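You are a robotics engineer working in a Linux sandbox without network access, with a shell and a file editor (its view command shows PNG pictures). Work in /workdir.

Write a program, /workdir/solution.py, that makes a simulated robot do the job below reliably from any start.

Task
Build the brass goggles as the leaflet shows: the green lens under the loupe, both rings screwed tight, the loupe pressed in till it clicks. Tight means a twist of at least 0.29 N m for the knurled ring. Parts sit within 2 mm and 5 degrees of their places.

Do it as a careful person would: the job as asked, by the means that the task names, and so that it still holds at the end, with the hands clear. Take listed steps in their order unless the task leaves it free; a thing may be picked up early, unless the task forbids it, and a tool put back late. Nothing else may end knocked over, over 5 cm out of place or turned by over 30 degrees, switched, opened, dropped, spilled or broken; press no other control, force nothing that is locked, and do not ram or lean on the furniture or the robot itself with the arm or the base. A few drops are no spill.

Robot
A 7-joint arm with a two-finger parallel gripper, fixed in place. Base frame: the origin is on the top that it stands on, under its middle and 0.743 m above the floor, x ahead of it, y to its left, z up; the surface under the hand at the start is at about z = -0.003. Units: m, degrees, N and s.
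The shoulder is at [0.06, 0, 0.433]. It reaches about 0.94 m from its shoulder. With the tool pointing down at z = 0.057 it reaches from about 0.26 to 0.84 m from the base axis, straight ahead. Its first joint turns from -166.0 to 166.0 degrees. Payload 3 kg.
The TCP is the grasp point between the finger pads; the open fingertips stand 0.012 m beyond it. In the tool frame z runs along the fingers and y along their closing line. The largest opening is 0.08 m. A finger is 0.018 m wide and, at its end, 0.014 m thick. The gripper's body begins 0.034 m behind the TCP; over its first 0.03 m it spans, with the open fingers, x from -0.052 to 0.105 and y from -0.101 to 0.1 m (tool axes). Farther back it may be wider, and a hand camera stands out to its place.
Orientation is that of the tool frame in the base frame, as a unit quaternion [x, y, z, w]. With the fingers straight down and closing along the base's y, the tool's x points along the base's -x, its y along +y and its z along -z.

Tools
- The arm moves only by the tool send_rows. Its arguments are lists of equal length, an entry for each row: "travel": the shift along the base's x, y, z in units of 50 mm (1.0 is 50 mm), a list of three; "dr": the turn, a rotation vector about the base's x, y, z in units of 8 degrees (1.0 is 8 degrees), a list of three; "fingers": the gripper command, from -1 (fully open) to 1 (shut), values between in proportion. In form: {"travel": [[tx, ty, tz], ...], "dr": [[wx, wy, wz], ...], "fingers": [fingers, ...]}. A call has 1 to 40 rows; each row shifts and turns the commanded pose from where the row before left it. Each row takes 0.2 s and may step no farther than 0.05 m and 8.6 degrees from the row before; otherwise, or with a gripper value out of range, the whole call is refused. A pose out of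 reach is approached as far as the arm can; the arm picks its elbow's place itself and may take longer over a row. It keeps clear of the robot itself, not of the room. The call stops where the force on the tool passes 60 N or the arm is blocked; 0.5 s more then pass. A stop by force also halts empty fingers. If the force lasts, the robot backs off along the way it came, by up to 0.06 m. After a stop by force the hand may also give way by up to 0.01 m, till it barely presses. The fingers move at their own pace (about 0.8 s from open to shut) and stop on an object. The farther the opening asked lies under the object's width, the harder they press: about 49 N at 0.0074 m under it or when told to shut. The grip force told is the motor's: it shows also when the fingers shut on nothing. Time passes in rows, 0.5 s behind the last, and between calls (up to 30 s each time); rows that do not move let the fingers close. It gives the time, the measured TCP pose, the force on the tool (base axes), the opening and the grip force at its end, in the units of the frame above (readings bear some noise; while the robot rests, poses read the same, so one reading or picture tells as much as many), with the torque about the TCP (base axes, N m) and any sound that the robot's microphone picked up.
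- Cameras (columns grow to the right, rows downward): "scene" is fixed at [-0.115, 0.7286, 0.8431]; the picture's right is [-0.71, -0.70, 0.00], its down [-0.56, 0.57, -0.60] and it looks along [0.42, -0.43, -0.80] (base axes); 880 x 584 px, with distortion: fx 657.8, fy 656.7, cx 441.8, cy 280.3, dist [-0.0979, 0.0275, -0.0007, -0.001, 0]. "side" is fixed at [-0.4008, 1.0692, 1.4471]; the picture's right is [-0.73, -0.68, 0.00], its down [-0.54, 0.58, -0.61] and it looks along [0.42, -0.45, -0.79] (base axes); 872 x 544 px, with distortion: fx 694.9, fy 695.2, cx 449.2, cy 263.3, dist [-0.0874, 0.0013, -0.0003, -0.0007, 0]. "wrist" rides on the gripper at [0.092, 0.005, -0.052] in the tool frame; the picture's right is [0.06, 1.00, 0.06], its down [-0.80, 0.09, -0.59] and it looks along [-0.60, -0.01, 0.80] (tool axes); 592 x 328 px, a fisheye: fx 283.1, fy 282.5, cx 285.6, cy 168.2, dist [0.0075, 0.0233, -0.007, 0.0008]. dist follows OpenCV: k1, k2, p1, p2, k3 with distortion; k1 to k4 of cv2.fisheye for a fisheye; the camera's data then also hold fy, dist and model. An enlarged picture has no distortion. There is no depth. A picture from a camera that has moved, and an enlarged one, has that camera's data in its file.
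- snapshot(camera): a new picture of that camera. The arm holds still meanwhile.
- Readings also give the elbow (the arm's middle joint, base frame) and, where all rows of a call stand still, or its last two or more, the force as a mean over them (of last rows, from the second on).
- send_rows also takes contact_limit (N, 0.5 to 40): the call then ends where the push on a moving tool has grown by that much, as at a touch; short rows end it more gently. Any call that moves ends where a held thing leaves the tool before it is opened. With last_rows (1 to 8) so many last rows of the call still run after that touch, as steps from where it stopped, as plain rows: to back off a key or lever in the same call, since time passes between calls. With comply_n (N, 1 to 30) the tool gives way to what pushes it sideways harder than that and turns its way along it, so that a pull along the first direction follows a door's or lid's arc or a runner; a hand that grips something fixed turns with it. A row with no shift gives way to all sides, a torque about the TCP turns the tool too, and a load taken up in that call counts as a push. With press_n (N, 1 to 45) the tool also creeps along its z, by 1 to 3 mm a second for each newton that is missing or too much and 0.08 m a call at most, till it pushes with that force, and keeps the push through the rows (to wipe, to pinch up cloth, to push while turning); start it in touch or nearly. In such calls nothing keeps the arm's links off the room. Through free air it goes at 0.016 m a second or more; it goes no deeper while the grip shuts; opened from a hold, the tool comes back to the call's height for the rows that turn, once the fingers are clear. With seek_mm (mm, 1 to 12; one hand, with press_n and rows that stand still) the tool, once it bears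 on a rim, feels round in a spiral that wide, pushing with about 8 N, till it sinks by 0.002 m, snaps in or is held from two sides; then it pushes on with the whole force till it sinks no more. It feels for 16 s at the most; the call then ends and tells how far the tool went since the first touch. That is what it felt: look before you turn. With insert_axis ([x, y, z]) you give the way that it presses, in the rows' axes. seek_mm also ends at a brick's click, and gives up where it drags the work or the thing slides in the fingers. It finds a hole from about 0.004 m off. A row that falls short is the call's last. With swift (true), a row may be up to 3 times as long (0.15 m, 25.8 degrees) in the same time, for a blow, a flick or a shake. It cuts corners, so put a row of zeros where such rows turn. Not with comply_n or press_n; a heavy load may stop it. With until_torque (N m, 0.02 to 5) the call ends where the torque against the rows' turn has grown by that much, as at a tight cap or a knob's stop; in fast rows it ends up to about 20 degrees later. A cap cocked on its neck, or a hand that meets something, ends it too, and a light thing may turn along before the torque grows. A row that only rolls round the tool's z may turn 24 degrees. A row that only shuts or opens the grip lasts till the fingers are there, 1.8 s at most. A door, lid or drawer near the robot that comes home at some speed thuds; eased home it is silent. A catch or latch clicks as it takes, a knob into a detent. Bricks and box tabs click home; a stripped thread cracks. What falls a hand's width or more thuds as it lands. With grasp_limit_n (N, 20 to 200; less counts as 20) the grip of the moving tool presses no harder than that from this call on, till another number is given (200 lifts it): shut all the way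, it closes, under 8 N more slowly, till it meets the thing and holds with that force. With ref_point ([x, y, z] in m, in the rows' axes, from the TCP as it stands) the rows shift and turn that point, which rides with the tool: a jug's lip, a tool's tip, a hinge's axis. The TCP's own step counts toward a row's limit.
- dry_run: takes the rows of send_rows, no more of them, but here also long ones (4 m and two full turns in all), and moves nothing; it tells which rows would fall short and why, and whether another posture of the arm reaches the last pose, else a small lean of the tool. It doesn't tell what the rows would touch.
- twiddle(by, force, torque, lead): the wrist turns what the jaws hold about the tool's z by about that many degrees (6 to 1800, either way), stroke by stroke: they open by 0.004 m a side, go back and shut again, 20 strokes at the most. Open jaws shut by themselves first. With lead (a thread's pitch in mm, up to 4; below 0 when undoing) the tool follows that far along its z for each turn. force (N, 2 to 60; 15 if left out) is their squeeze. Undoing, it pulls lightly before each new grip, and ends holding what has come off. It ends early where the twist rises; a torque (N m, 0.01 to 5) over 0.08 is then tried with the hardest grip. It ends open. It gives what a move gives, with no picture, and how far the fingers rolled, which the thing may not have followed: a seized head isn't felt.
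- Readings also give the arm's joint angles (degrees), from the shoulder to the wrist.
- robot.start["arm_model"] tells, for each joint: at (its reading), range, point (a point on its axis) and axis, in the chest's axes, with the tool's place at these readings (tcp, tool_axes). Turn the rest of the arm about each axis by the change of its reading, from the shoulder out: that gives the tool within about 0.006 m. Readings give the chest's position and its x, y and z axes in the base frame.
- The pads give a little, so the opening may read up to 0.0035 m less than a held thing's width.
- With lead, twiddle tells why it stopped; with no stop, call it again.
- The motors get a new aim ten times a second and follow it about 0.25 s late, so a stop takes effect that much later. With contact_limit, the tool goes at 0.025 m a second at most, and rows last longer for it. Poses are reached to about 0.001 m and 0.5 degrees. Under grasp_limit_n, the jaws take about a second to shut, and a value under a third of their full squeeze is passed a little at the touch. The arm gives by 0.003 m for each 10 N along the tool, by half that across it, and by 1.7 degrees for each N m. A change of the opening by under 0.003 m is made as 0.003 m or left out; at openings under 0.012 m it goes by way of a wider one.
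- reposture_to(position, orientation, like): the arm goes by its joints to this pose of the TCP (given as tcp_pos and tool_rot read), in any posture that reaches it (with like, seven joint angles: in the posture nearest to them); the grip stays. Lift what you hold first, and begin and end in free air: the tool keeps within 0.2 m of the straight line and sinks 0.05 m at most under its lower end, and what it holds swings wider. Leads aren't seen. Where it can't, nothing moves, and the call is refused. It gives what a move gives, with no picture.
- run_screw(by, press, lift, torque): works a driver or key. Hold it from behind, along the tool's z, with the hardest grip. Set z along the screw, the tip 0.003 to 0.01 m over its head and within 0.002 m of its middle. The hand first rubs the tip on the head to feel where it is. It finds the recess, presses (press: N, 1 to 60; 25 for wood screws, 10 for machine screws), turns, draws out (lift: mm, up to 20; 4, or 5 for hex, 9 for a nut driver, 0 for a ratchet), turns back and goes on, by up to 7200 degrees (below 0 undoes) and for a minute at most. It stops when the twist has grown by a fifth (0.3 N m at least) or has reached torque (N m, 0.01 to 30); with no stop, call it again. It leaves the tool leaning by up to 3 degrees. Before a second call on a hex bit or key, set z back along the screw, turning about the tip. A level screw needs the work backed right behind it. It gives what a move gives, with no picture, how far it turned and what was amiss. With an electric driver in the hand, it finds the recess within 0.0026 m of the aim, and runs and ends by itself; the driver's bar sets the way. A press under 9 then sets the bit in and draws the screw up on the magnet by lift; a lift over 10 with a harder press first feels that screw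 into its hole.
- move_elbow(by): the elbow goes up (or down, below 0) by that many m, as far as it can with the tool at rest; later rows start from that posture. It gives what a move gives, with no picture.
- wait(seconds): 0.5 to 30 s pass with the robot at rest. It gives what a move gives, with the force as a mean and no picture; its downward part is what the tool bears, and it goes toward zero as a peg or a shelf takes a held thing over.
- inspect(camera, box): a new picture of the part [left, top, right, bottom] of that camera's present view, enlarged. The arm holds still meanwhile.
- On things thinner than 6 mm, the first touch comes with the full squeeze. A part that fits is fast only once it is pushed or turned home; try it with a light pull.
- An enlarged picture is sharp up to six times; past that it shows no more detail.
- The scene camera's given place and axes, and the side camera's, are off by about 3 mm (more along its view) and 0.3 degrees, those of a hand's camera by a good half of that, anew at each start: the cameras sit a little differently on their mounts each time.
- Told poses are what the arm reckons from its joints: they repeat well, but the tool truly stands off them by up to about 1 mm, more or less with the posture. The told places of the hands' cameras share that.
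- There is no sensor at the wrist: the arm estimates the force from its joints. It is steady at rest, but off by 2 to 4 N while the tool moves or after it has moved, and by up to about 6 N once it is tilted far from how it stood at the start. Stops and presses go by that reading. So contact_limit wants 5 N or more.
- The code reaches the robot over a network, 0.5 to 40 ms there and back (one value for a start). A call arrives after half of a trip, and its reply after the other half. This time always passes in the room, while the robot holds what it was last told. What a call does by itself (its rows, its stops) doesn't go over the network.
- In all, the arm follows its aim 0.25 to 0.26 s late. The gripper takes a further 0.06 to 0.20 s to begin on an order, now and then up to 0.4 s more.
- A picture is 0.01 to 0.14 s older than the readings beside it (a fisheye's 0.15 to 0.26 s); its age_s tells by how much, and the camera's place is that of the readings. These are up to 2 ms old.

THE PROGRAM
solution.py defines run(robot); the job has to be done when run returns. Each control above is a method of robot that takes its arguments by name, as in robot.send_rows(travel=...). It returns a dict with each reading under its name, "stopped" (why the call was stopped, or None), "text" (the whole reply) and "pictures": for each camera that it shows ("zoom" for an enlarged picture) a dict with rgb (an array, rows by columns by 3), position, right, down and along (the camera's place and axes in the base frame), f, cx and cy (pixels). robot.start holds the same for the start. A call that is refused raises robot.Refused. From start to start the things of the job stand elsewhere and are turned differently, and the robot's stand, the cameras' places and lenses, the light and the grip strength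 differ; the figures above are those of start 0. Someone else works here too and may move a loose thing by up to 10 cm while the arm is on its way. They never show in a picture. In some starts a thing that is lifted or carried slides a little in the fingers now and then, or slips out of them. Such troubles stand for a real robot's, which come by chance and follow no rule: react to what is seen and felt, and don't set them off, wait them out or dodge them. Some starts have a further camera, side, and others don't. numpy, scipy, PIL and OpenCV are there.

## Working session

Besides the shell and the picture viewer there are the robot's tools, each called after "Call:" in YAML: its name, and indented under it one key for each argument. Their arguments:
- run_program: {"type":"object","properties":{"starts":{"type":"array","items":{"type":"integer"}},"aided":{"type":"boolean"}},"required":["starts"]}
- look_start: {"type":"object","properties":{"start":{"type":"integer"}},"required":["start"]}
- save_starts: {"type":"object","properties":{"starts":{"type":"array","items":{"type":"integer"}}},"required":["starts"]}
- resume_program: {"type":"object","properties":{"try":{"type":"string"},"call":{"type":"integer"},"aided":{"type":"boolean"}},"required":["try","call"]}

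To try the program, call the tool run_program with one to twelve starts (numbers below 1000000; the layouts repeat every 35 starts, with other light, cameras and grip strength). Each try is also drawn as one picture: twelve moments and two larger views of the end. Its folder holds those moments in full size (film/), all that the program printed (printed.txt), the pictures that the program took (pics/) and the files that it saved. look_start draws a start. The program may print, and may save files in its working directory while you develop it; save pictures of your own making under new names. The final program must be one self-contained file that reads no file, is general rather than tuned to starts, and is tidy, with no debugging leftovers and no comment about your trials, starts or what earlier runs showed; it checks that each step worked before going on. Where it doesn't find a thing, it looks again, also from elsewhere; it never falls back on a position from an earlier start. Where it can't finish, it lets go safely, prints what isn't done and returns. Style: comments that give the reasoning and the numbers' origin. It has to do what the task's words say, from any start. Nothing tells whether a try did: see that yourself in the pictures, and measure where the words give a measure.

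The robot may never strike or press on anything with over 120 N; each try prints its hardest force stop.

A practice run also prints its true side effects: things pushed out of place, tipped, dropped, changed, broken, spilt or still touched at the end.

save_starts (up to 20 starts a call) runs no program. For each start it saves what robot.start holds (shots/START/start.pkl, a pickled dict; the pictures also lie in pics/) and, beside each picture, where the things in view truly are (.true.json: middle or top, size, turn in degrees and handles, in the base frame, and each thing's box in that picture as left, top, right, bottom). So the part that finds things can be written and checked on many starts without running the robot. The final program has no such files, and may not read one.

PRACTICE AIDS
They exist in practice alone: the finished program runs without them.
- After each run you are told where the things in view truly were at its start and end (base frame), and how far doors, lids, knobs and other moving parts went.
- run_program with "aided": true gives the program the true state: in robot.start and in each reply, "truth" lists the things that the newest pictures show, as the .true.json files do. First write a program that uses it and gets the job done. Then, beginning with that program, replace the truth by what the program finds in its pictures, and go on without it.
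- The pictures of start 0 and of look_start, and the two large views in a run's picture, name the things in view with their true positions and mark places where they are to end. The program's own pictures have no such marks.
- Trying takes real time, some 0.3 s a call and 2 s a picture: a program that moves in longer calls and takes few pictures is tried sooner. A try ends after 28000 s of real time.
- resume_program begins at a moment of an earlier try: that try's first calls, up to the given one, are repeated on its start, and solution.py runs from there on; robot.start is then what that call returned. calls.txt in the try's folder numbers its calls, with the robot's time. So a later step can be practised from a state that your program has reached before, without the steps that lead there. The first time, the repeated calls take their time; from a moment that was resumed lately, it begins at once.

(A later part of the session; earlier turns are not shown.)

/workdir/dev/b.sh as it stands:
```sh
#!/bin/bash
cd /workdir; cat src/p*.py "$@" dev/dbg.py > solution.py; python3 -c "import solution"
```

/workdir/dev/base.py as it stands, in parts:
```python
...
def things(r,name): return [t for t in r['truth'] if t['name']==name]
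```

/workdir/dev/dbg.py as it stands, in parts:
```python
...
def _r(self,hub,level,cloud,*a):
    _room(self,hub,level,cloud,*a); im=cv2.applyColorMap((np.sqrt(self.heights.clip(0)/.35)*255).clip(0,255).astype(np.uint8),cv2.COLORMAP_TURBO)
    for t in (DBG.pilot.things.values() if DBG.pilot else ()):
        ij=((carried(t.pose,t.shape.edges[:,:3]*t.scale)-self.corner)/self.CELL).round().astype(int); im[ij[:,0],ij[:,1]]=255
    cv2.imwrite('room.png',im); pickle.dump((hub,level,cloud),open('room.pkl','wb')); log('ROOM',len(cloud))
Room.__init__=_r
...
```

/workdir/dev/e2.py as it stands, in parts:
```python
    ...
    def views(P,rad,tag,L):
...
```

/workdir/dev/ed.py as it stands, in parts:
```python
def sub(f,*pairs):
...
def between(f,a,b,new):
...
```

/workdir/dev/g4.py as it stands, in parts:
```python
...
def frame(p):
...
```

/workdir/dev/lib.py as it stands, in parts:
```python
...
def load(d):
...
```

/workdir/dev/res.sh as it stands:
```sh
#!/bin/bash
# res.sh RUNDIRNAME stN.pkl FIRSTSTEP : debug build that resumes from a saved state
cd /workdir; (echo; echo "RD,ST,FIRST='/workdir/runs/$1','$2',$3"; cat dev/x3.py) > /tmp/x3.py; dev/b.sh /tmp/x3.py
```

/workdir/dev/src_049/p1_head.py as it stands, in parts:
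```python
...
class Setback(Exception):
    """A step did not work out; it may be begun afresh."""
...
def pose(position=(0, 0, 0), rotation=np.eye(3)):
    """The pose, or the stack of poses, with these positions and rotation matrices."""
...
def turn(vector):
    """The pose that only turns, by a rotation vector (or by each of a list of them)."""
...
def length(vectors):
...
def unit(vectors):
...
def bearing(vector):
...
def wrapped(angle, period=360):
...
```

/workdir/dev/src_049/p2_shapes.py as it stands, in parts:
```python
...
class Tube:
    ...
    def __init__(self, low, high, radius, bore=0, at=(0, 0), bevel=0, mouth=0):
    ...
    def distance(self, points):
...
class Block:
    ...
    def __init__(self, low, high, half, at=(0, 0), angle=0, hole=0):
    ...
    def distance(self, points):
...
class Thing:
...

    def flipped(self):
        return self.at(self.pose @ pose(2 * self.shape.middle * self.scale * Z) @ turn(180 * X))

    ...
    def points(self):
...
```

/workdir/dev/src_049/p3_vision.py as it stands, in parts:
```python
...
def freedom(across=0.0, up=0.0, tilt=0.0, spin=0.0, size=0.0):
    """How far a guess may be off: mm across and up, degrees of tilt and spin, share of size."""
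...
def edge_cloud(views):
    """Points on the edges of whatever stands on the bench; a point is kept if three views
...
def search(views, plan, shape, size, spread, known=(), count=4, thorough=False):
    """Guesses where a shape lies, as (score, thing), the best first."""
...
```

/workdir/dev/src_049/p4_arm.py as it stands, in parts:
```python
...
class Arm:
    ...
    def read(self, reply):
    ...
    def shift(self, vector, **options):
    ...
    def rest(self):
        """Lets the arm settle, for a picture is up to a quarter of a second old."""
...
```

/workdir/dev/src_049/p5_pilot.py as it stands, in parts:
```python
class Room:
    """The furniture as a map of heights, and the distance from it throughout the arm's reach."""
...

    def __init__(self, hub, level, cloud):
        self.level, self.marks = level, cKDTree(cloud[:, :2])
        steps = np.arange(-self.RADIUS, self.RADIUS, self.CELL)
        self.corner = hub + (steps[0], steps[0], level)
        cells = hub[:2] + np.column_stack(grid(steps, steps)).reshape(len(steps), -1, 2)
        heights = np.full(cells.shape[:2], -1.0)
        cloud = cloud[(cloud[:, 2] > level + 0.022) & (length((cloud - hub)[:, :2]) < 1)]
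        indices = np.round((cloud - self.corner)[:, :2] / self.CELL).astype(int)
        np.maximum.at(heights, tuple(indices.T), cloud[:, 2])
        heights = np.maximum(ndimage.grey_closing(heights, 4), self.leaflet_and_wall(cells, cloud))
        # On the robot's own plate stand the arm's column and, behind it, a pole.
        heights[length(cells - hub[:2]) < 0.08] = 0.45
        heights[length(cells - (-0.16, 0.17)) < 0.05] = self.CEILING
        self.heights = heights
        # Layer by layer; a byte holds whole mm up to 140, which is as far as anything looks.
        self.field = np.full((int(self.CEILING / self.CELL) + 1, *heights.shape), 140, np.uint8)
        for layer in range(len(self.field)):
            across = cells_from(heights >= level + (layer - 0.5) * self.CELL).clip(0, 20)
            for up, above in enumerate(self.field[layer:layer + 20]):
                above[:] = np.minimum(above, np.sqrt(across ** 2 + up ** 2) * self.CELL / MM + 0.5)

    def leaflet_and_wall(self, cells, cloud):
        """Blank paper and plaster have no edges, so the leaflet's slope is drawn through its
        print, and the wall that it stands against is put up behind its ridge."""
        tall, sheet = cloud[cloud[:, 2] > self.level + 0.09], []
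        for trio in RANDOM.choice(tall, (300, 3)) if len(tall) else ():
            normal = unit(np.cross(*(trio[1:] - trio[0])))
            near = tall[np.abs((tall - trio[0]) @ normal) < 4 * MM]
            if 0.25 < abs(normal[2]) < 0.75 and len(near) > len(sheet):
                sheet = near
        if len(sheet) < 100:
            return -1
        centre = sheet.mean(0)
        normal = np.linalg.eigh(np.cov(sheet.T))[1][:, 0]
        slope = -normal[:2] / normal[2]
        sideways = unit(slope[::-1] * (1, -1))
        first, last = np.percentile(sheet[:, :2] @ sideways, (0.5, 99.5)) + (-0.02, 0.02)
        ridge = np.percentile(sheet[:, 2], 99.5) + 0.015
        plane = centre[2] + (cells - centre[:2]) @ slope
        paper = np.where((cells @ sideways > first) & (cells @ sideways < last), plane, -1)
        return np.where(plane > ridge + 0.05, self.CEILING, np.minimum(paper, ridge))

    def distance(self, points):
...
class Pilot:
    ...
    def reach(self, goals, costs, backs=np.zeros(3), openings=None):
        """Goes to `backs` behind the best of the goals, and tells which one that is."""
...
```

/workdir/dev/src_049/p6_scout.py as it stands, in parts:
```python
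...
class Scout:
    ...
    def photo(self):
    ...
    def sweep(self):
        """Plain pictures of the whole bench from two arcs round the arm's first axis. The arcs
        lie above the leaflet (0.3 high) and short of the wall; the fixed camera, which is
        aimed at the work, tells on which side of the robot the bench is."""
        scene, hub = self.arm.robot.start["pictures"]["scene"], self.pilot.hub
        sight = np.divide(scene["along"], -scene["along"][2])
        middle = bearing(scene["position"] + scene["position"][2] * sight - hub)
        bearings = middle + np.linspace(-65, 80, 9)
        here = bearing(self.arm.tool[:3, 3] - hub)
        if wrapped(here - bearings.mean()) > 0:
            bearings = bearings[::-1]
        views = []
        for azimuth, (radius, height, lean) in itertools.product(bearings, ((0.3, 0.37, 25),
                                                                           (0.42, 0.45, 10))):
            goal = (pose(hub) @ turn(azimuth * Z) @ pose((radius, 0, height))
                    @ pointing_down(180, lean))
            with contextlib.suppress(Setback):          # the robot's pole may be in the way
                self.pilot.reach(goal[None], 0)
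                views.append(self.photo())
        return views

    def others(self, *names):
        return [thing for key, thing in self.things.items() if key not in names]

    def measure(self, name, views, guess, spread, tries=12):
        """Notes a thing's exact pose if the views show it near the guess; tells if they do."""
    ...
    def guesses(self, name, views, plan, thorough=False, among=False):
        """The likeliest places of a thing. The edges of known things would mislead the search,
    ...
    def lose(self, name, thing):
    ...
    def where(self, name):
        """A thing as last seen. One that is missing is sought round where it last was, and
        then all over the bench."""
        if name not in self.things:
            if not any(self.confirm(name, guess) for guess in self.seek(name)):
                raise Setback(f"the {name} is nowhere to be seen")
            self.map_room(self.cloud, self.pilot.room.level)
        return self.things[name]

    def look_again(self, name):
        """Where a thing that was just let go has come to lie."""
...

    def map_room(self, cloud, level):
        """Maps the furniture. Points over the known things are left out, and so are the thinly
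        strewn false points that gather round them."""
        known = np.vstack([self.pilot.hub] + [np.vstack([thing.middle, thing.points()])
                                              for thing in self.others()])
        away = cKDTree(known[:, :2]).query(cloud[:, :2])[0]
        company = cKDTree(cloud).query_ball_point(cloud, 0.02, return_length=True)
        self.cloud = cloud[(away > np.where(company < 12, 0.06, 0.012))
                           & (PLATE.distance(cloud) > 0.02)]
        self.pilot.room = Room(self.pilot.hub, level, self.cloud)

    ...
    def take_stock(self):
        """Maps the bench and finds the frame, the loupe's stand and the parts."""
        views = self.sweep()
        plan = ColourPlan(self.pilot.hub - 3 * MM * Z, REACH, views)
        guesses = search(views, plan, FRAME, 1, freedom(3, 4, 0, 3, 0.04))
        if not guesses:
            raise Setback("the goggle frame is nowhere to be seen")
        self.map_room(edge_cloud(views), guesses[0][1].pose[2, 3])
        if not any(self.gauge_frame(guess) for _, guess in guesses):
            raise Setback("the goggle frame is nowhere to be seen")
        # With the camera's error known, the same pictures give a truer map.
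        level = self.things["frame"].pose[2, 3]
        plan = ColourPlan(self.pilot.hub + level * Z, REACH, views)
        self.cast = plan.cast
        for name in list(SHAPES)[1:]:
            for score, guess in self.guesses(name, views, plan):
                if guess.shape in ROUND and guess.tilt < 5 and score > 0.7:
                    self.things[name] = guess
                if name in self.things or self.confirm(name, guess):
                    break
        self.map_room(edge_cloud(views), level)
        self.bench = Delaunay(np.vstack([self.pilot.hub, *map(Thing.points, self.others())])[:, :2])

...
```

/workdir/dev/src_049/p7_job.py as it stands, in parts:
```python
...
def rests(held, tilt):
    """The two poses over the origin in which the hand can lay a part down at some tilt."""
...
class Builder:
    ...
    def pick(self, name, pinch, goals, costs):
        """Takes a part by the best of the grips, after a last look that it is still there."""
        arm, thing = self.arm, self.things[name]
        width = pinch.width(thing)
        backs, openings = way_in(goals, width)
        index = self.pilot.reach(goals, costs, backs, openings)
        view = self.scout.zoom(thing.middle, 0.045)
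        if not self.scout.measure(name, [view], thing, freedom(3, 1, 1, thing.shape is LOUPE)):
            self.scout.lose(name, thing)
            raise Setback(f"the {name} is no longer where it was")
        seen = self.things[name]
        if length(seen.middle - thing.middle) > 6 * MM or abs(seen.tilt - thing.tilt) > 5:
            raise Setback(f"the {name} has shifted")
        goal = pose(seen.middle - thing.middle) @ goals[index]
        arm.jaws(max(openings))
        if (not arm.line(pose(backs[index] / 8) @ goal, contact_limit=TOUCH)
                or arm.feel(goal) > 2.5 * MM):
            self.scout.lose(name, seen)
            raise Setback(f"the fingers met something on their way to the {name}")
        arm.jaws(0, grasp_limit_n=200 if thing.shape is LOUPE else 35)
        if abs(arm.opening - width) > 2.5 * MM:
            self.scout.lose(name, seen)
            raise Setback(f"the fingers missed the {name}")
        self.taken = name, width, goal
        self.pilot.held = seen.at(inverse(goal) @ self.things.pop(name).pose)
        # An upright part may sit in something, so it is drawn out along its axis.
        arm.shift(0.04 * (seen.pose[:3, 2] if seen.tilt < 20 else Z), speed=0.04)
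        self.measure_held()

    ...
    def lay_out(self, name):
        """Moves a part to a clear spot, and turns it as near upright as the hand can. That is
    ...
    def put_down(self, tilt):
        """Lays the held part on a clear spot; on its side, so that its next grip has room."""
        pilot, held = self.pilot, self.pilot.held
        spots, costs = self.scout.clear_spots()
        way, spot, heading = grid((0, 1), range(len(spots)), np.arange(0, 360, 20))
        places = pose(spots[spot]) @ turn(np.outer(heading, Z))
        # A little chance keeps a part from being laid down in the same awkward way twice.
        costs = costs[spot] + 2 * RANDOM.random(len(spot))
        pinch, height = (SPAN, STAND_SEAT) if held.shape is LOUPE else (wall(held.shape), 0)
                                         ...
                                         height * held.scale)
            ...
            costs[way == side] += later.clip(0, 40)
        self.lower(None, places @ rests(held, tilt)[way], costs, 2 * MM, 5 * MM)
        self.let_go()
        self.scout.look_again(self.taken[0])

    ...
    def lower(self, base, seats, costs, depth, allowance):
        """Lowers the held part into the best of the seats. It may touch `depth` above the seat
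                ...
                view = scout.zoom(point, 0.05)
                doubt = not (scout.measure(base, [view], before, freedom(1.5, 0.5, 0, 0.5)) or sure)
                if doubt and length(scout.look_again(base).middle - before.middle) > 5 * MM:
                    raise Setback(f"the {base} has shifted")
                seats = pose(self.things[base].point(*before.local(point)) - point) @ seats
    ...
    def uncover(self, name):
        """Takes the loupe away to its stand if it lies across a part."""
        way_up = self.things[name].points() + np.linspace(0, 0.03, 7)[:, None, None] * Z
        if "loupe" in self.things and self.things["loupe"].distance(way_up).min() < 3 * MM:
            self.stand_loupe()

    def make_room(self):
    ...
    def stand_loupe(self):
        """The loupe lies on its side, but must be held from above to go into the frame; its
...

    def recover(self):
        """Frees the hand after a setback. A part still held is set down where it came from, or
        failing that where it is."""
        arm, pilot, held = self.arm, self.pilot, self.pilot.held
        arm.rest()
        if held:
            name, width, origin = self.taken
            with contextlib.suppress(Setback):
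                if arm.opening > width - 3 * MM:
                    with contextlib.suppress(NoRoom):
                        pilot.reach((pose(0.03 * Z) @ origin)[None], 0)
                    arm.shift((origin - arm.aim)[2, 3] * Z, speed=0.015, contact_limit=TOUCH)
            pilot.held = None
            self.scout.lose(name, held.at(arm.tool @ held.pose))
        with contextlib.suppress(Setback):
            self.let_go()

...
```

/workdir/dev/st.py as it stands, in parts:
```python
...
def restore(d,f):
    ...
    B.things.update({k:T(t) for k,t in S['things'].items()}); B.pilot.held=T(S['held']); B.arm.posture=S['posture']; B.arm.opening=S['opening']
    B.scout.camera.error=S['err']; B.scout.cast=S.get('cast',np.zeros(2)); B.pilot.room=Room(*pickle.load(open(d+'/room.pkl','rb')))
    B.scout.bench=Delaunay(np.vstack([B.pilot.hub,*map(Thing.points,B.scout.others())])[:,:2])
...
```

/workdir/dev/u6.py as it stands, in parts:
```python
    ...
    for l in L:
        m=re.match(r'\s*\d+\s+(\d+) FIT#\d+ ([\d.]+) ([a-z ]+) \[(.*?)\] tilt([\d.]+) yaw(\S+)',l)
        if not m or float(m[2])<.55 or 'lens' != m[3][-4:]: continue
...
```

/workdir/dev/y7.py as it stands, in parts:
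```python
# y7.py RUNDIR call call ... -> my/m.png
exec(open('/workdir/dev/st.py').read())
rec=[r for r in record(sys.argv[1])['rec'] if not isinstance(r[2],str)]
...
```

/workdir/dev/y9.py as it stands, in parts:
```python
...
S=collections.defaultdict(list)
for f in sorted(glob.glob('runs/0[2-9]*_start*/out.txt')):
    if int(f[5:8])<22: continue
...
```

```bash
cd /workdir && python - <<'E'
import json,glob,numpy as np
for s in list(range(40))+[51,66,86,101,156,171,191,206,226,241]:
    T={}
    for f in glob.glob(f'shots/{s}/pics/*.true.json'):
        for t in json.load(open(f))['things']: T[t['name']]=t
    if 'leaflet' in T and 'goggle frame' in T:
        l,f=T['leaflet'],T['goggle frame']; k='yaw'
        a=np.radians(f[k]); n=np.array([-np.sin(a),np.cos(a)]); u=np.array([np.cos(a),np.sin(a)]); p=np.array(l['centre'][:2])-(.06,0)
        print(s,'fy%d dl%d n%.2f u%.2f'%(f[k],(l[k]-f[k]+180)%360-180,p@n,p@u),end=' | ')
print(l['size'])
E
cat solution.py | head -3
```

```text
0 fy-86 dl1 n0.49 u-0.44 | 6 fy-90 dl-2 n0.47 u-0.43 | 9 fy-89 dl5 n0.48 u-0.47 | 10 fy-137 dl-2 n0.54 u-0.48 | 12 fy-129 dl-3 n0.47 u-0.31 | 14 fy142 dl1 n0.60 u-0.35 | 18 fy-88 dl-2 n0.52 u-0.21 | 21 fy-97 dl4 n0.52 u-0.54 | 23 fy-131 dl1 n0.49 u-0.44 | 25 fy-132 dl-2 n0.58 u-0.49 | 30 fy-93 dl-3 n0.47 u-0.44 | 31 fy-133 dl3 n0.49 u-0.24 | 32 fy139 dl-3 n0.62 u-0.42 | 34 fy-95 dl1 n0.55 u-0.37 | 35 fy-86 dl1 n0.49 u-0.44 | 37 fy132 dl6 n0.66 u-0.53 | 38 fy-93 dl1 n0.48 u-0.46 | 39 fy-7 dl3 n0.61 u0.25 | 66 fy-133 dl3 n0.49 u-0.24 | 86 fy-93 dl6 n0.50 u0.03 | 171 fy-133 dl3 n0.49 u-0.24 | 191 fy-93 dl6 n0.50 u0.03 | 206 fy-133 dl3 n0.49 u-0.24 | [0.393, 0.18, 0.248]
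def run(robot):
    pass
```

```bash
cd /workdir && cat > dev/z1.py <<'E'
exec(open('/workdir/dev/st.py').read())
import re,os
out=[]
for d in sorted(glob.glob('runs/0[1-9]*_start*')):
    if int(d[5:8])<17 or not os.path.exists(d+'/room.pkl') or not os.path.exists(d+'/out.txt'): continue
    c=[l for l in open(d+'/out.txt') if ' CAL ' in l]
    if len(c)<2: continue
    fy=float(re.search(r'yaw(\S+)',c[-1]).group(1))
    hub,level,cloud=pickle.load(open(d+'/room.pkl','rb'))[:3]
    if np.ndim(level): level=level[2,3]
    tall, sheet = cloud[cloud[:, 2] > level + 0.09], []
    tall=tall[length((tall-hub)[:,:2])<1]
    for trio in RANDOM.choice(tall, (300, 3)) if len(tall) else ():
        normal = unit(np.cross(*(trio[1:] - trio[0])))
        near = tall[np.abs((tall - trio[0]) @ normal) < 4 * MM]
        if 0.25 < abs(normal[2]) < 0.75 and len(near) > len(sheet): sheet = near
    if len(sheet)<100: print(d,'no sheet',len(sheet)); continue
    normal = np.linalg.eigh(np.cov(sheet.T))[1][:, 0]; slope = -normal[:2] / normal[2]; centre=sheet.mean(0)
    ridge = np.percentile(sheet[:, 2], 99.5) + 0.015
    w=(centre-hub)[:2]@unit(slope)+(ridge+.05-centre[2])/length(slope)
    out.append((round(float(wrapped(bearing(slope)-fy-90,180))),d[5:].replace('_start',':'),round(float(w),2),len(c)//2,round(float(ridge),2)))
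out.sort(); print(len(out),np.percentile([o[0] for o in out],[10,25,50,75,90]),min(o[2] for o in out),[o for o in out if o[3]>1])
print([o for o in out if abs(o[0])>6 or o[2]<.54])
E
python dev/z1.py
```

```text
89 [-3. -2.  1.  2.  4.] 0.39 []
[(-17, '027:309', 0.39, 1, 0.26), (-16, '024:169', 0.4, 1, 0.26), (-3, '024:170', 0.53, 1, 0.28), (-3, '027:310', 0.53, 1, 0.28), (-3, '049:345', 0.52, 1, 0.26), (8, '022:142', 0.8, 1, 0.24), (8, '028:317', 0.79, 1, 0.22)]
```

```bash
cd /workdir && cat dev/ed.py && cat > /tmp/e1.py <<'E'
exec(open('/workdir/dev/ed.py').read())
# wall
sub('p5','def __init__(self, hub, level, cloud):','def __init__(self, hub, level, cloud, lengthwise=X):',
 '        heights = np.maximum(ndimage.grey_closing(heights, 4), self.leaflet_and_wall(cells, cloud))\n',
 '        heights = np.maximum(ndimage.grey_closing(heights, 4),\n                             self.leaflet_and_wall(cells, cloud, lengthwise))\n',
 'def leaflet_and_wall(self, cells, cloud):','def leaflet_and_wall(self, cells, cloud, lengthwise):',
 '''        print, and the wall that it stands against is put up behind its ridge."""''',
 '''        print, and the wall is put up behind its ridge. The leaflet may stand askew, but the jig
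        is screwed down `lengthwise` to the bench, and so along the wall to within 6 degrees."""''',
 '''        return np.where(plane > ridge + 0.05, self.CEILING, np.minimum(paper, ridge))
''','''        askew = wrapped(bearing(sideways) - bearing(lengthwise), 180)
        askew = np.tan(np.radians(askew - np.clip(askew, -6, 6)))
        behind = (plane - ridge - 0.05) / length(slope)
        wall = behind > np.maximum(*(askew * (cells @ sideways - end) for end in (first, last)))
        return np.where(wall, self.CEILING, np.minimum(paper, ridge))
''')
sub('p6','            self.map_room(self.cloud, self.pilot.room.level)','            self.map_room(self.cloud, self.things["frame"], self.pilot.room.level)',
 'def map_room(self, cloud, level):','def map_room(self, cloud, frame, level):',
 'Room(self.pilot.hub, level, self.cloud)','Room(self.pilot.hub, level, self.cloud, frame.pose[:3, 0])',
 '        self.map_room(edge_cloud(views), guesses[0][1].pose[2, 3])\n','        likeliest = guesses[0][1]\n        self.map_room(edge_cloud(views), likeliest, likeliest.pose[2, 3])\n',
 '        self.map_room(edge_cloud(views), level)','        self.map_room(edge_cloud(views), self.things["frame"], level)',
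 '''                views.append(self.photo())
        return views
''','''                views.append(self.photo())
        if len(views) < 4:
            raise Setback("the camera cannot be swept over the bench")
        return views
''')
# shifted base
sub('p2','''    def flipped(self):''','''    def shifted(self, before):
        """Whether it lies otherwise than before by more than play or a rough view explains."""
        return length(self.middle - before.middle) > 6 * MM or abs(self.tilt - before.tilt) > 5

    def flipped(self):''')
sub('p7','        if length(seen.middle - thing.middle) > 6 * MM or abs(seen.tilt - thing.tilt) > 5:\n','        if seen.shifted(thing):\n',
 'if seen.tilt < 20 else Z','if seen.tilt < 45 else Z',
 '# An upright part may sit in something, so it is drawn out along its axis.','# A part that is not lying may sit in something, so it is drawn out along its axis.',
 '''                doubt = not (scout.measure(base, [view], before, freedom(1.5, 0.5, 0, 0.5)) or sure)
                if doubt and length(scout.look_again(base).middle - before.middle) > 5 * MM:
                    raise''','''                seen = scout.measure(base, [view], before, freedom(1.5, 0.5, 0, 0.5))
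                if self.things[base].shifted(before):       # one view is too little to trust that
                    seen, self.things[base] = False, before
                doubt = not (seen or sure)
                if doubt and scout.look_again(base).shifted(before):
                    raise''',
 '''        self.lower(None, places @ rests(held, tilt)[way], costs, 2 * MM, 5 * MM)
''','''        # The loupe's far end would jar on the bench like a lever, so it is let go just above.
        places = pose(3 * MM * (held.shape is LOUPE) * Z) @ places
        self.lower(None, places @ rests(held, tilt)[way], costs, 2 * MM, 5 * MM)
''',
 '''        """Takes the loupe away to its stand if it lies across a part."""
        way_up = self.things[name].points() + np.linspace(0, 0.03, 7)[:, None, None] * Z
        if "loupe" in self.things and self.things["loupe"].distance(way_up).min() < 3 * MM:
            self.stand_loupe()
''','''        """Takes away what lies on a part: the loupe to its stand, and the later parts of its
        own stack to a clear spot."""
        way_up = self.things[name].points() + np.linspace(0, 0.03, 7)[:, None, None] * Z
        over = [key for key, thing in self.things.items() if thing.distance(way_up).min() < 3 * MM]
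        if "loupe" in over:
            self.stand_loupe()
        stack = STACKS[name in STACKS[1]]
        for later in stack[:stack.index(name):-1]:
            if later in over:
                self.lay_out(later)
''',
 '''        """Frees the hand after a setback. A part still held is set down where it came from, or
        failing that where it is."""
        arm, pilot, held = self.arm, self.pilot, self.pilot.held
        arm.rest()
        if held:
            name, width, origin = self.taken
            with contextlib.suppress(Setback):
                if arm.opening > width - 3 * MM:
                    with contextlib.suppress(NoRoom):
                        pilot.reach((pose(0.03 * Z) @ origin)[None], 0)
                    arm.shift((origin - arm.aim)[2, 3] * Z, speed=0.015, contact_limit=TOUCH)
            pilot.held = None
            self.scout.lose(name, held.at(arm.tool @ held.pose))
''','''        """Frees the hand after a setback."""
        arm, pilot = self.arm, self.pilot
        arm.rest()
        if pilot.held and arm.opening > self.taken[1] - 3 * MM:
            with contextlib.suppress(Setback):
                self.put_back()
        if pilot.held:
            self.scout.lose(self.taken[0], pilot.held.at(arm.tool @ pilot.held.pose))
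            pilot.held = None
''',
 '''    def recover(self):''','''    def put_back(self):
        """Lowers the held part to where it came from, or failing that where it is. One that
        came off the frame would only be in the way there again, and goes to a clear spot."""
        arm, origin = self.arm, self.taken[2]
        with contextlib.suppress(NoRoom):
            if self.pilot.held.shape in ROUND and self.things["frame"].distance(origin[:3, 3]) < 0.03:
                return self.put_down(0)
            self.pilot.reach((pose(0.03 * Z) @ origin)[None], 0)
        return arm.shift((origin - arm.aim)[2, 3] * Z, speed=0.015, contact_limit=TOUCH)

    def recover(self):''')
E
python /tmp/e1.py && dev/b.sh && awk 'length>100{print FILENAME": "FNR}' src/*.py
```

```text
def sub(f,*pairs):
    import glob
    f=glob.glob('/workdir/src/'+f+'*')[0]; s=open(f).read()
    for a,b in zip(pairs[::2],pairs[1::2]):
        assert s.count(a)==1,(f,a,s.count(a)); s=s.replace(a,b)
    open(f,'w').write(s)
def between(f,a,b,new):
    import glob
    f=glob.glob('/workdir/src/'+f+'*')[0]; s=open(f).read(); assert s.count(a)==1,a
    i=s.index(a); j=s.index(b,i+1) if b else len(s); open(f,'w').write(s[:i]+new+s[j:])
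src/p7_job.py: 525
```

```bash
cd /workdir && cat > /tmp/e1.py <<'E'
exec(open('/workdir/dev/ed.py').read())
sub('p5','wrapped(bearing(sideways) - bearing(lengthwise), 180)','wrapped(bearing(lengthwise) - bearing(sideways), 180)')
between('p7','        arm, origin = self.arm, self.taken[2]\n','    def recover(self):','''        arm, pilot, origin = self.arm, self.pilot, self.taken[2]
        if pilot.held.shape in ROUND and self.things["frame"].distance(origin[:3, 3]) < 0.03:
            with contextlib.suppress(NoRoom):
                self.put_down(0)
        if pilot.held:
            with contextlib.suppress(NoRoom):
                pilot.reach((pose(0.03 * Z) @ origin)[None], 0)
            arm.shift((origin - arm.aim)[2, 3] * Z, speed=0.015, contact_limit=TOUCH)

''')
E
python /tmp/e1.py; sed -i 's/pickle.dump((hub,level,cloud),open/pickle.dump((hub,level,cloud,*a),open/' dev/dbg.py; dev/b.sh; awk 'length>100{print FILENAME": "FNR}' src/*.py; cat dev/lib.py | head; cat dev/x3.py; cat > /tmp/w.py <<'E'
exec(open('/workdir/dev/st.py').read())
ims=[]
for d,yaw in (('049_start344',-90),('027_start309',-90),('049_start345',-93)):
    hub,level,cl=pickle.load(open('runs/'+d+'/room.pkl','rb'))
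    R=Room(hub,level,cl,turn(yaw*Z)[:3,0])
    im=cv2.applyColorMap((np.sqrt(R.heights.clip(0)/.35)*255).clip(0,255).astype(np.uint8),cv2.COLORMAP_TURBO)
    ims.append(cv2.resize(im[100:,80:],None,fx=2,fy=2,interpolation=0))
cv2.imwrite('my/room.png',np.hstack(ims))
E
python /tmp/w.py; grep -h " CAL " runs/027_start309/out.txt | tail -1 | cut -c1-100
```

```text
import sys,pickle,glob,time,json
sys.path.insert(0,'/workdir/dev'); from mont import mont
for _f in sorted(glob.glob('/workdir/src/p*.py')): exec(compile(open(_f).read(),_f,'exec'))
np.set_printoptions(suppress=True,precision=3,linewidth=170)
def load(d):
    D=pickle.load(open(d+'/log.pkl','rb')); S=D['start']
    cam=Camera(S['pictures']['wrist'],pose(S['tcp_pos'],Rotation.from_quat(S['tool_rot']).as_matrix()))
    tr={}
    for l in D['log']:
        for t in l.get('truth') or []: tr[(t['name'],tuple(t['centre']))]=t

# resume harness: RD, ST, FIRST are set by dev/res.sh
import pickle
_init=Builder.__init__
def _i(self,robot):
    old=pickle.load(open(RD+'/rec.pkl','rb'))['start']
    robot.start=dict(old,**{k:v for k,v in robot.start.items() if k not in('pictures','arm_model')})
    _init(self,robot)
    ALL={s.name:s for s in (FRAME,JIG,STAND,LOUPE,RING,GUARD,RED_LENS,GREEN_LENS)}
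    S=pickle.load(open(RD+'/'+ST,'rb')); T=lambda t:t and Thing(ALL[t[0]],t[1],t[2])
    self.things.update({k:T(t) for k,t in S['things'].items()})
    self.scout.camera.error=S['err']; R=pickle.load(open(RD+'/room.pkl','rb')); self.pilot.room=Room(*R); self.scout.cloud=R[2]; self.scout.cast=S.get('cast',np.array([.056,.01]))
    import glob,os
    S0=pickle.load(open(RD+'/st%d.pkl'%sorted(int(os.path.basename(f)[2:-4]) for f in glob.glob(RD+'/st*.pkl'))[1],'rb'))
    self.scout.bench=Delaunay(np.vstack([self.pilot.hub,*[T(t).points() for t in S0['things'].values()]])[:,:2])
    for k,t in S0['things'].items():
        if k not in self.things: self.scout.last_seen[k]=T(t).at(pose(self.arm.tool[:3,3]-.02*Z))
Builder.__init__=_i
_steps=Builder.steps
Builder.steps=lambda self:_steps(self)[FIRST:]
 269  67 CAL 0.81 goggle frame [356.3 497.4  -5.9] tilt0.0 yaw-95.1 s0.9400 [ 0.2 -1.6  1. ] [-0.8 -
```

View /workdir/my/room.png

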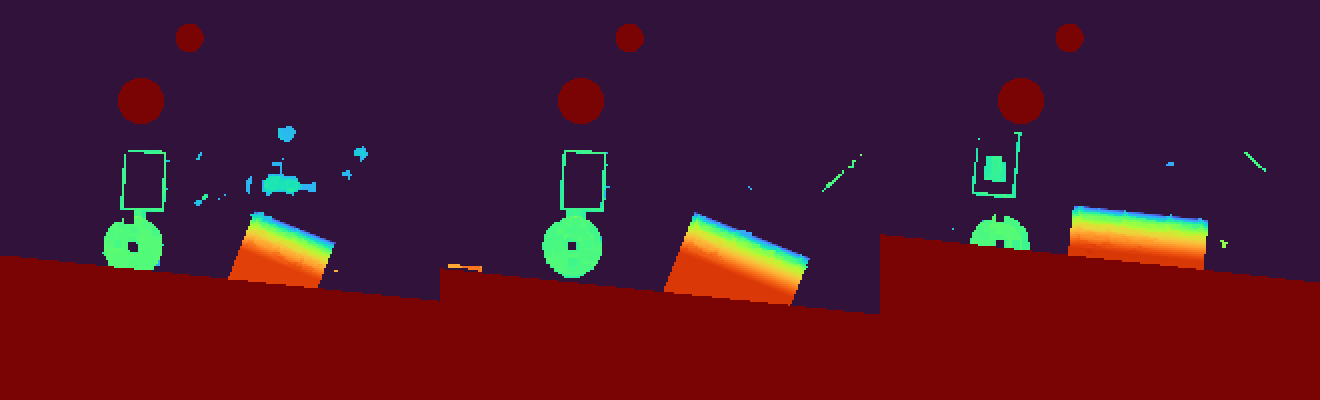

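```bash
cd /workdir; ls runs/049_start341/st3*.pkl; dev/res.sh 049_start341 st310.pkl 7
```

```text
runs/049_start341/st310.pkl
runs/049_start341/st322.pkl
runs/049_start341/st342.pkl
```

Call:
resume_program:
  try: "049_start341"
  call: 310

```text
start 341: the program ran to its end; ended at 1162 s after 373 calls; force stops 0; side effects: none; picture: runs/052_start341/film.png
truly, at the start (base frame, m): red lens middle [0.18, 0.697, -0.001], turned 110.0 degrees; lens guard middle [0.39, -0.011, -0.003], turned 19.0 degrees; green lens middle [0.168, 0.303, -0.001], turned -64.0 degrees; lens guard middle [0.233, 0.059, -0.003], turned 117.0 degrees; knurled ring middle [0.38, 0.238, 0.001], turned 126.0 degrees; knurled ring middle [0.384, 0.423, 0.001], turned -152.0 degrees; clip-on loupe middle [0.28, 0.088, 0.002], turned -114.0 degrees; leaflet middle [0.575, 0.384, 0.128], turned -87.0 degrees; goggle frame middle [0.28, 0.367, 0.016], turned -87.0 degrees
truly, at the end (base frame, m): red lens middle [0.275, 0.404, 0.029], turned 2.0 degrees; lens guard middle [0.278, 0.33, 0.034], turned 32.0 degrees; green lens middle [0.278, 0.33, 0.029], turned -87.0 degrees; lens guard middle [0.275, 0.404, 0.034], turned -88.0 degrees; knurled ring middle [0.275, 0.404, 0.033], turned -36.0 degrees; knurled ring middle [0.278, 0.33, 0.033], turned 17.0 degrees; clip-on loupe middle [0.288, 0.321, 0.036], turned -88.0 degrees; goggle frame middle [0.28, 0.367, 0.016], turned -88.0 degrees; leaflet middle [0.575, 0.384, 0.128], turned -87.0 degrees
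The goggles are built.
```

```bash
cd /workdir; grep -E "STEP|SETBACK|BUG|TWIST" runs/052_start341/out.txt | cut -c6-70 | tr -s ' ' | tr '\n' ';' | cut -c1-2500; dev/b.sh
```

```text
 1 STEP screw_on second ring 1; 1 STEP mount second ring 1; 1 STEP mount second guard 1 8; 25 SETBACK the second guard has shifted; 32 STEP screw_on second ring 1; 51 STEP mount second ring 1; 51 STEP mount second guard 1 8; 51 STEP mount red lens 1 8; 74 SETBACK the red lens has shifted; 75 STEP put_down 0; 95 STEP screw_on second ring 1; 95 STEP mount second ring 1; 95 STEP mount second guard 1 8; 95 STEP mount red lens 1 8;218 TWIST 0.60;239 STEP stand_loupe;276 STEP screw_on first ring 0;295 TWIST 0.73;304 STEP screw_on second ring 1;317 TWIST 0.64;326 STEP fit_loupe;326 STEP stand_loupe;371 STEP withdraw;
```

Call:
run_program:
  starts: [349,350,351,352,353,354,355,376,377,379]

```text
start 349: the program ran to its end; ended at 1246 s after 701 calls; force stops 0; side effects: none; picture: runs/053_start349/film.png
truly, at the start (base frame, m): red lens middle [0.23, 0.653, -0.001], turned 180.0 degrees; lens guard middle [0.217, 0.419, -0.004], turned -9.0 degrees; green lens middle [0.262, 0.353, -0.001], turned 18.0 degrees; lens guard middle [0.416, 0.246, -0.004], turned 131.0 degrees; knurled ring middle [0.451, 0.464, 0.001], turned 110.0 degrees; knurled ring middle [0.189, 0.351, 0.001], turned 143.0 degrees; clip-on loupe middle [0.361, 0.03, 0.002], turned -146.0 degrees; gold filament spool middle [0.563, -0.054, 0.021], turned -56.0 degrees; rivet box middle [0.337, -0.09, 0.017], turned 8.0 degrees; leaflet middle [0.638, 0.321, 0.12], turned -94.0 degrees; goggle frame middle [0.343, 0.381, 0.017], turned -95.0 degrees
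truly, at the end (base frame, m): red lens middle [0.344, 0.421, 0.031], turned -130.0 degrees; lens guard middle [0.336, 0.342, 0.036], turned -35.0 degrees; green lens middle [0.336, 0.342, 0.031], turned 13.0 degrees; lens guard middle [0.343, 0.421, 0.036], turned -35.0 degrees; knurled ring middle [0.344, 0.421, 0.035], turned -176.0 degrees; knurled ring middle [0.336, 0.342, 0.035], turned -130.0 degrees; clip-on loupe middle [0.346, 0.332, 0.039], turned -99.0 degrees; goggle frame middle [0.343, 0.381, 0.017], turned -96.0 degrees; leaflet middle [0.638, 0.321, 0.12], turned -94.0 degrees
The goggles are built.

start 350: the program ran to its end; ended at 1092 s after 636 calls; force stops 0; side effects: none; picture: runs/053_start350/film.png
truly, at the start (base frame, m): red lens middle [0.151, 0.378, 0.005], turned -117.0 degrees; lens guard middle [0.151, 0.482, 0.003], turned -40.0 degrees; green lens middle [0.285, 0.625, 0.005], turned -166.0 degrees; lens guard middle [0.255, 0.128, 0.003], turned 128.0 degrees; knurled ring middle [0.371, 0.475, 0.007], turned 155.0 degrees; knurled ring middle [0.362, 0.376, 0.007], turned 155.0 degrees; clip-on loupe middle [0.352, 0.13, 0.016], turned 158.0 degrees; goggle frame middle [0.282, 0.386, 0.023], turned -86.0 degrees; leaflet middle [0.52, 0.476, 0.139], turned -85.0 degrees
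truly, at the end (base frame, m): red lens middle [0.277, 0.425, 0.036], turned 146.0 degrees; lens guard middle [0.282, 0.347, 0.042], turned -86.0 degrees; green lens middle [0.282, 0.347, 0.036], turned -174.0 degrees; lens guard middle [0.277, 0.425, 0.042], turned 94.0 degrees; knurled ring middle [0.282, 0.347, 0.041], turned 173.0 degrees; knurled ring middle [0.277, 0.425, 0.041], turned -169.0 degrees; clip-on loupe middle [0.292, 0.338, 0.045], turned -86.0 degrees; goggle frame middle [0.282, 0.386, 0.023], turned -86.0 degrees; leaflet middle [0.52, 0.476, 0.139], turned -85.0 degrees
The goggles are built.

start 351: the program ran to its end; ended at 1039 s after 615 calls; force stops 0; side effects: none; picture: runs/053_start351/film.png
truly, at the start (base frame, m): red lens middle [0.27, 0.215, 0.001], turned 99.0 degrees; lens guard middle [0.414, 0.376, -0.002], turned 99.0 degrees; green lens middle [0.422, 0.479, 0.001], turned 56.0 degrees; lens guard middle [0.401, 0.29, -0.002], turned -46.0 degrees; knurled ring middle [0.223, 0.744, 0.003], turned 64.0 degrees; knurled ring middle [0.356, 0.029, 0.003], turned -94.0 degrees; clip-on loupe middle [0.397, 0.085, 0.012], turned 8.0 degrees; goggle frame middle [0.307, 0.429, 0.019], turned -94.0 degrees
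truly, at the end (base frame, m): red lens middle [0.307, 0.469, 0.032], turned 38.0 degrees; lens guard middle [0.307, 0.468, 0.038], turned 143.0 degrees; green lens middle [0.301, 0.39, 0.032], turned 74.0 degrees; lens guard middle [0.301, 0.39, 0.038], turned -35.0 degrees; knurled ring middle [0.307, 0.469, 0.037], turned 45.0 degrees; knurled ring middle [0.301, 0.39, 0.037], turned 16.0 degrees; clip-on loupe middle [0.31, 0.38, 0.04], turned -95.0 degrees; goggle frame middle [0.307, 0.429, 0.019], turned -94.0 degrees; leaflet middle [0.605, 0.391, 0.131], turned -97.0 degrees
The goggles are built.

start 352: the program ran to its end; ended at 1138 s after 721 calls; force stops 0; side effects: none; picture: runs/053_start352/film.png
truly, at the start (base frame, m): red lens middle [0.0, -0.204, 0.001], turned 128.0 degrees; lens guard middle [0.187, -0.559, -0.001], turned -58.0 degrees; green lens middle [0.102, -0.789, 0.001], turned -59.0 degrees; lens guard middle [0.175, -0.369, -0.001], turned 122.0 degrees; knurled ring middle [0.287, -0.679, 0.003], turned 63.0 degrees; knurled ring middle [-0.164, -0.521, 0.003], turned 163.0 degrees; clip-on loupe middle [0.133, -0.455, 0.004], turned 63.0 degrees
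truly, at the end (base frame, m): red lens middle [0.116, -0.608, 0.031], turned 17.0 degrees; lens guard middle [0.116, -0.608, 0.037], turned -49.0 degrees; green lens middle [0.066, -0.551, 0.031], turned -47.0 degrees; lens guard middle [0.066, -0.551, 0.037], turned 72.0 degrees; knurled ring middle [0.066, -0.551, 0.036], turned -57.0 degrees; knurled ring middle [0.116, -0.608, 0.036], turned 18.0 degrees; clip-on loupe middle [0.053, -0.55, 0.039], turned 131.0 degrees; goggle frame middle [0.089, -0.581, 0.018], turned 131.0 degrees; leaflet middle [-0.076, -0.84, 0.117], turned 138.0 degrees
The goggles are built.

start 353: the program ran to its end; ended at 971 s after 562 calls; force stops 0; side effects: none; picture: runs/053_start353/film.png
truly, at the start (base frame, m): red lens middle [0.266, 0.206, -0.001], turned -68.0 degrees; lens guard middle [0.398, 0.403, -0.003], turned 167.0 degrees; green lens middle [0.24, 0.321, -0.001], turned 100.0 degrees; lens guard middle [0.36, 0.557, -0.003], turned -172.0 degrees; knurled ring middle [0.298, 0.737, 0.001], turned 68.0 degrees; knurled ring middle [0.104, 0.48, 0.001], turned -71.0 degrees; clip-on loupe middle [0.403, 0.535, 0.005], turned -155.0 degrees; leaflet middle [0.562, 0.433, 0.129], turned -92.0 degrees; goggle frame middle [0.285, 0.488, 0.015], turned -93.0 degrees; gold filament spool middle [0.548, 0.055, 0.023], turned -104.0 degrees
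truly, at the end (base frame, m): red lens middle [0.285, 0.525, 0.028], turned -136.0 degrees; lens guard middle [0.279, 0.453, 0.033], turned -155.0 degrees; green lens middle [0.279, 0.453, 0.028], turned 62.0 degrees; lens guard middle [0.284, 0.525, 0.033], turned -154.0 degrees; knurled ring middle [0.285, 0.525, 0.032], turned -17.0 degrees; knurled ring middle [0.28, 0.453, 0.032], turned -176.0 degrees; clip-on loupe middle [0.288, 0.444, 0.035], turned -94.0 degrees; goggle frame middle [0.285, 0.489, 0.015], turned -94.0 degrees; leaflet middle [0.562, 0.433, 0.129], turned -92.0 degrees
The goggles are built.

start 354: the program ran to its end; ended at 970 s after 555 calls; force stops 0; side effects: none; picture: runs/053_start354/film.png
truly, at the start (base frame, m): red lens middle [0.265, 0.413, 0.004], turned 98.0 degrees; lens guard middle [0.174, 0.22, 0.002], turned -127.0 degrees; green lens middle [0.113, 0.406, 0.004], turned -101.0 degrees; lens guard middle [0.571, 0.204, 0.002], turned -93.0 degrees; knurled ring middle [0.446, 0.173, 0.006], turned 132.0 degrees; knurled ring middle [0.449, 0.335, 0.006], turned -37.0 degrees; clip-on loupe middle [0.698, 0.184, 0.007], turned -157.0 degrees; leaflet middle [0.387, 0.578, 0.134], turned -4.0 degrees; dye box middle [-0.041, 0.63, 0.041], turned -23.0 degrees; offcut box middle [-0.043, 0.36, 0.025], turned 143.0 degrees
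truly, at the end (base frame, m): red lens middle [0.359, 0.276, 0.033], turned 70.0 degrees; lens guard middle [0.36, 0.276, 0.039], turned 167.0 degrees; green lens middle [0.432, 0.266, 0.033], turned -145.0 degrees; lens guard middle [0.432, 0.267, 0.039], turned -68.0 degrees; knurled ring middle [0.432, 0.267, 0.037], turned 30.0 degrees; knurled ring middle [0.359, 0.276, 0.037], turned -147.0 degrees; clip-on loupe middle [0.442, 0.275, 0.041], turned -7.0 degrees; goggle frame middle [0.396, 0.274, 0.021], turned -7.0 degrees; leaflet middle [0.387, 0.578, 0.134], turned -4.0 degrees
The goggles are built.

start 355: the program ran to its end; ended at 896 s after 511 calls; force stops 0; side effects: none; picture: runs/053_start355/film.png
truly, at the start (base frame, m): red lens middle [0.209, 0.605, 0.001], turned -116.0 degrees; lens guard middle [0.381, 0.482, -0.002], turned -117.0 degrees; green lens middle [0.415, 0.17, 0.001], turned -37.0 degrees; lens guard middle [0.318, 0.03, -0.002], turned -57.0 degrees; knurled ring middle [0.399, 0.63, 0.003], turned -107.0 degrees; knurled ring middle [0.31, 0.199, 0.003], turned 138.0 degrees; clip-on loupe middle [0.37, 0.526, 0.004], turned -175.0 degrees; goggle frame middle [0.267, 0.373, 0.019], turned -83.0 degrees
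truly, at the end (base frame, m): red lens middle [0.26, 0.413, 0.033], turned -128.0 degrees; lens guard middle [0.26, 0.413, 0.039], turned -83.0 degrees; green lens middle [0.268, 0.333, 0.033], turned 3.0 degrees; lens guard middle [0.268, 0.333, 0.039], turned 95.0 degrees; knurled ring middle [0.26, 0.413, 0.038], turned 18.0 degrees; knurled ring middle [0.268, 0.333, 0.038], turned -17.0 degrees; clip-on loupe middle [0.279, 0.324, 0.041], turned -84.0 degrees; goggle frame middle [0.267, 0.373, 0.019], turned -84.0 degrees; leaflet middle [0.56, 0.402, 0.119], turned -86.0 degrees
The goggles are built.

start 376: the program ran to its end; ended at 929 s after 544 calls; force stops 0; side effects: none; picture: runs/053_start376/film.png
truly, at the start (base frame, m): red lens middle [0.18, 0.697, -0.001], turned 110.0 degrees; lens guard middle [0.39, -0.011, -0.003], turned 19.0 degrees; green lens middle [0.168, 0.303, -0.001], turned -64.0 degrees; lens guard middle [0.233, 0.059, -0.003], turned 117.0 degrees; knurled ring middle [0.38, 0.238, 0.001], turned 126.0 degrees; knurled ring middle [0.384, 0.423, 0.001], turned -152.0 degrees; clip-on loupe middle [0.289, 0.071, 0.002], turned -126.0 degrees; leaflet middle [0.575, 0.384, 0.128], turned -87.0 degrees; goggle frame middle [0.28, 0.367, 0.016], turned -87.0 degrees
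truly, at the end (base frame, m): red lens middle [0.276, 0.404, 0.029], turned 88.0 degrees; lens guard middle [0.276, 0.404, 0.034], turned 33.0 degrees; green lens middle [0.278, 0.329, 0.029], turned 2.0 degrees; lens guard middle [0.278, 0.329, 0.034], turned 92.0 degrees; knurled ring middle [0.275, 0.404, 0.033], turned -70.0 degrees; knurled ring middle [0.279, 0.329, 0.033], turned 6.0 degrees; clip-on loupe middle [0.288, 0.32, 0.036], turned -88.0 degrees; goggle frame middle [0.28, 0.367, 0.016], turned -88.0 degrees; leaflet middle [0.575, 0.384, 0.128], turned -87.0 degrees
The goggles are built.

start 377: the program ran to its end; ended at 908 s after 494 calls; force stops 0; side effects: none; picture: runs/053_start377/film.png
truly, at the start (base frame, m): red lens middle [-0.008, 0.506, 0.001], turned 111.0 degrees; lens guard middle [0.116, 0.549, -0.001], turned -67.0 degrees; green lens middle [0.216, 0.161, 0.001], turned 4.0 degrees; lens guard middle [0.123, 0.408, -0.001], turned 57.0 degrees; knurled ring middle [0.285, 0.454, 0.003], turned -162.0 degrees; knurled ring middle [0.347, 0.349, 0.003], turned -7.0 degrees; clip-on loupe middle [0.356, 0.228, 0.004], turned -173.0 degrees; leaflet middle [0.49, 0.516, 0.121], turned -83.0 degrees; gold filament spool middle [0.577, -0.051, 0.027], turned -95.0 degrees; rivet box middle [0.309, -0.02, 0.017], turned 6.0 degrees
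truly, at the end (base frame, m): red lens middle [0.208, 0.49, 0.03], turned 85.0 degrees; lens guard middle [0.214, 0.419, 0.035], turned -80.0 degrees; green lens middle [0.214, 0.419, 0.03], turned 148.0 degrees; lens guard middle [0.208, 0.49, 0.035], turned 36.0 degrees; knurled ring middle [0.214, 0.419, 0.034], turned 52.0 degrees; knurled ring middle [0.208, 0.49, 0.034], turned -141.0 degrees; clip-on loupe middle [0.223, 0.411, 0.037], turned -85.0 degrees; goggle frame middle [0.214, 0.455, 0.017], turned -85.0 degrees; leaflet middle [0.49, 0.516, 0.121], turned -83.0 degrees
The goggles are built.

start 379: the program ran to its end; ended at 1340 s after 761 calls; force stops 0; side effects: none; picture: runs/053_start379/film.png
truly, at the start (base frame, m): red lens middle [0.391, 0.279, 0.003], turned -153.0 degrees; lens guard middle [0.323, 0.729, 0.0], turned 176.0 degrees; green lens middle [0.489, 0.169, 0.003], turned 58.0 degrees; lens guard middle [0.276, 0.484, 0.0], turned -31.0 degrees; knurled ring middle [0.177, 0.52, 0.004], turned 71.0 degrees; knurled ring middle [0.245, 0.78, 0.004], turned -76.0 degrees; clip-on loupe middle [0.251, 0.212, 0.005], turned 161.0 degrees; goggle frame middle [0.359, 0.498, 0.019], turned -95.0 degrees
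truly, at the end (base frame, m): red lens middle [0.36, 0.534, 0.031], turned -109.0 degrees; lens guard middle [0.36, 0.534, 0.036], turned 146.0 degrees; green lens middle [0.353, 0.463, 0.031], turned 132.0 degrees; lens guard middle [0.353, 0.463, 0.036], turned -155.0 degrees; knurled ring middle [0.353, 0.463, 0.035], turned -87.0 degrees; knurled ring middle [0.36, 0.534, 0.035], turned 152.0 degrees; clip-on loupe middle [0.361, 0.454, 0.038], turned -96.0 degrees; goggle frame middle [0.359, 0.498, 0.019], turned -96.0 degrees; leaflet middle [0.615, 0.571, 0.119], turned -112.0 degrees
The goggles are built.
```

```bash
cd /workdir; cp -r src dev/src_053; python dev/sum.py 053 | cut -c1-420
```

```text
053_start349 OK 2465s miss2 low [0.68, 0.69] T0.57 [@309 second guard has shifted] @333 second guard [1.9 0.7 4.4] tilt13.3 [@356 red lens has shifted] PUT@357 @380 red lens [-2.5 -1.1 3.4] tilt24.6 T0.67 [@514 noroom] LAY@514 LAY@535 PUT@548 REF@553 ... T0.67 snap@688(23.8) rss301 cpu319
053_start350 OK 2366s miss2 low [0.75, 0.75] [@129 fingers missed the red lens] T0.00 T0.60 T0.00 T0.30 T0.61 [@460 noroom] LAY@460 PUT@470 T0.57 T0.62 snap@625(23.0) rss286 cpu282
053_start351 OK 2315s miss3 low [0.72, 0.78] [@163 first guard has shifted] T0.04 T0.06 T0.67 T0.11 T0.64 [@450 noroom] LAY@450 PUT@460 T0.49 T0.51 snap@604(24.0) rss286 cpu295
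053_start352 OK 2492s miss1 low [0.74, 0.74] [@132 red lens is no longer where it was] T0.06 T0.13 T0.07 T0.14 T0.59 T0.00 T0.00 T0.59 [@546 noroom] LAY@546 PUT@556 ... SEEK@684 snap@710(32.3) rss300 cpu265
053_start353 OK 2204s miss0 low [0.61, 0.76] REF@125 [@172 noroom] LAY@172 PUT@182 T0.07 T0.69 T0.68 T0.56 T0.54 snap@550(25.9) rss268 cpu239
053_start354 OK 2175s miss0 low [0.74, 0.75] T0.74 T0.64 [@373 noroom] LAY@373 PUT@383 T0.42 T0.66 snap@544(36.4) rss273 cpu268
053_start355 OK 1917s miss1 low [0.75, 0.75] T0.73 T0.60 [@358 noroom] LAY@358 PUT@368 REF@401 T0.49 T0.51 snap@499(10.0) rss290 cpu242
053_start376 OK 2037s miss0 low [0.76, 0.77] [@139 noroom] LAY@139 PUT@151 @312 first ring [ 0.2 -0.4 -1.7] tilt1.0 T0.69 T0.57 T0.55 T0.45 snap@533(0.5) rss269 cpu244
053_start377 OK 1987s miss1 low [0.57, 0.72] T0.57 T0.70 SEEK@400 T0.37 T0.64 snap@483(1.7) rss274 cpu248
053_start379 OK 2582s miss5 low [0.73, 0.74] thud@103(-1.0) [@103 part slipped out of the fingers] [@183 first guard is no longer where it was] T0.62 [@348 noroom] LAY@348 PUT@359 T0.56 LAY@462 PUT@474 T0.57 T0.54 ... PUT@639 snap@750(24.8) rss259 cpu386
```

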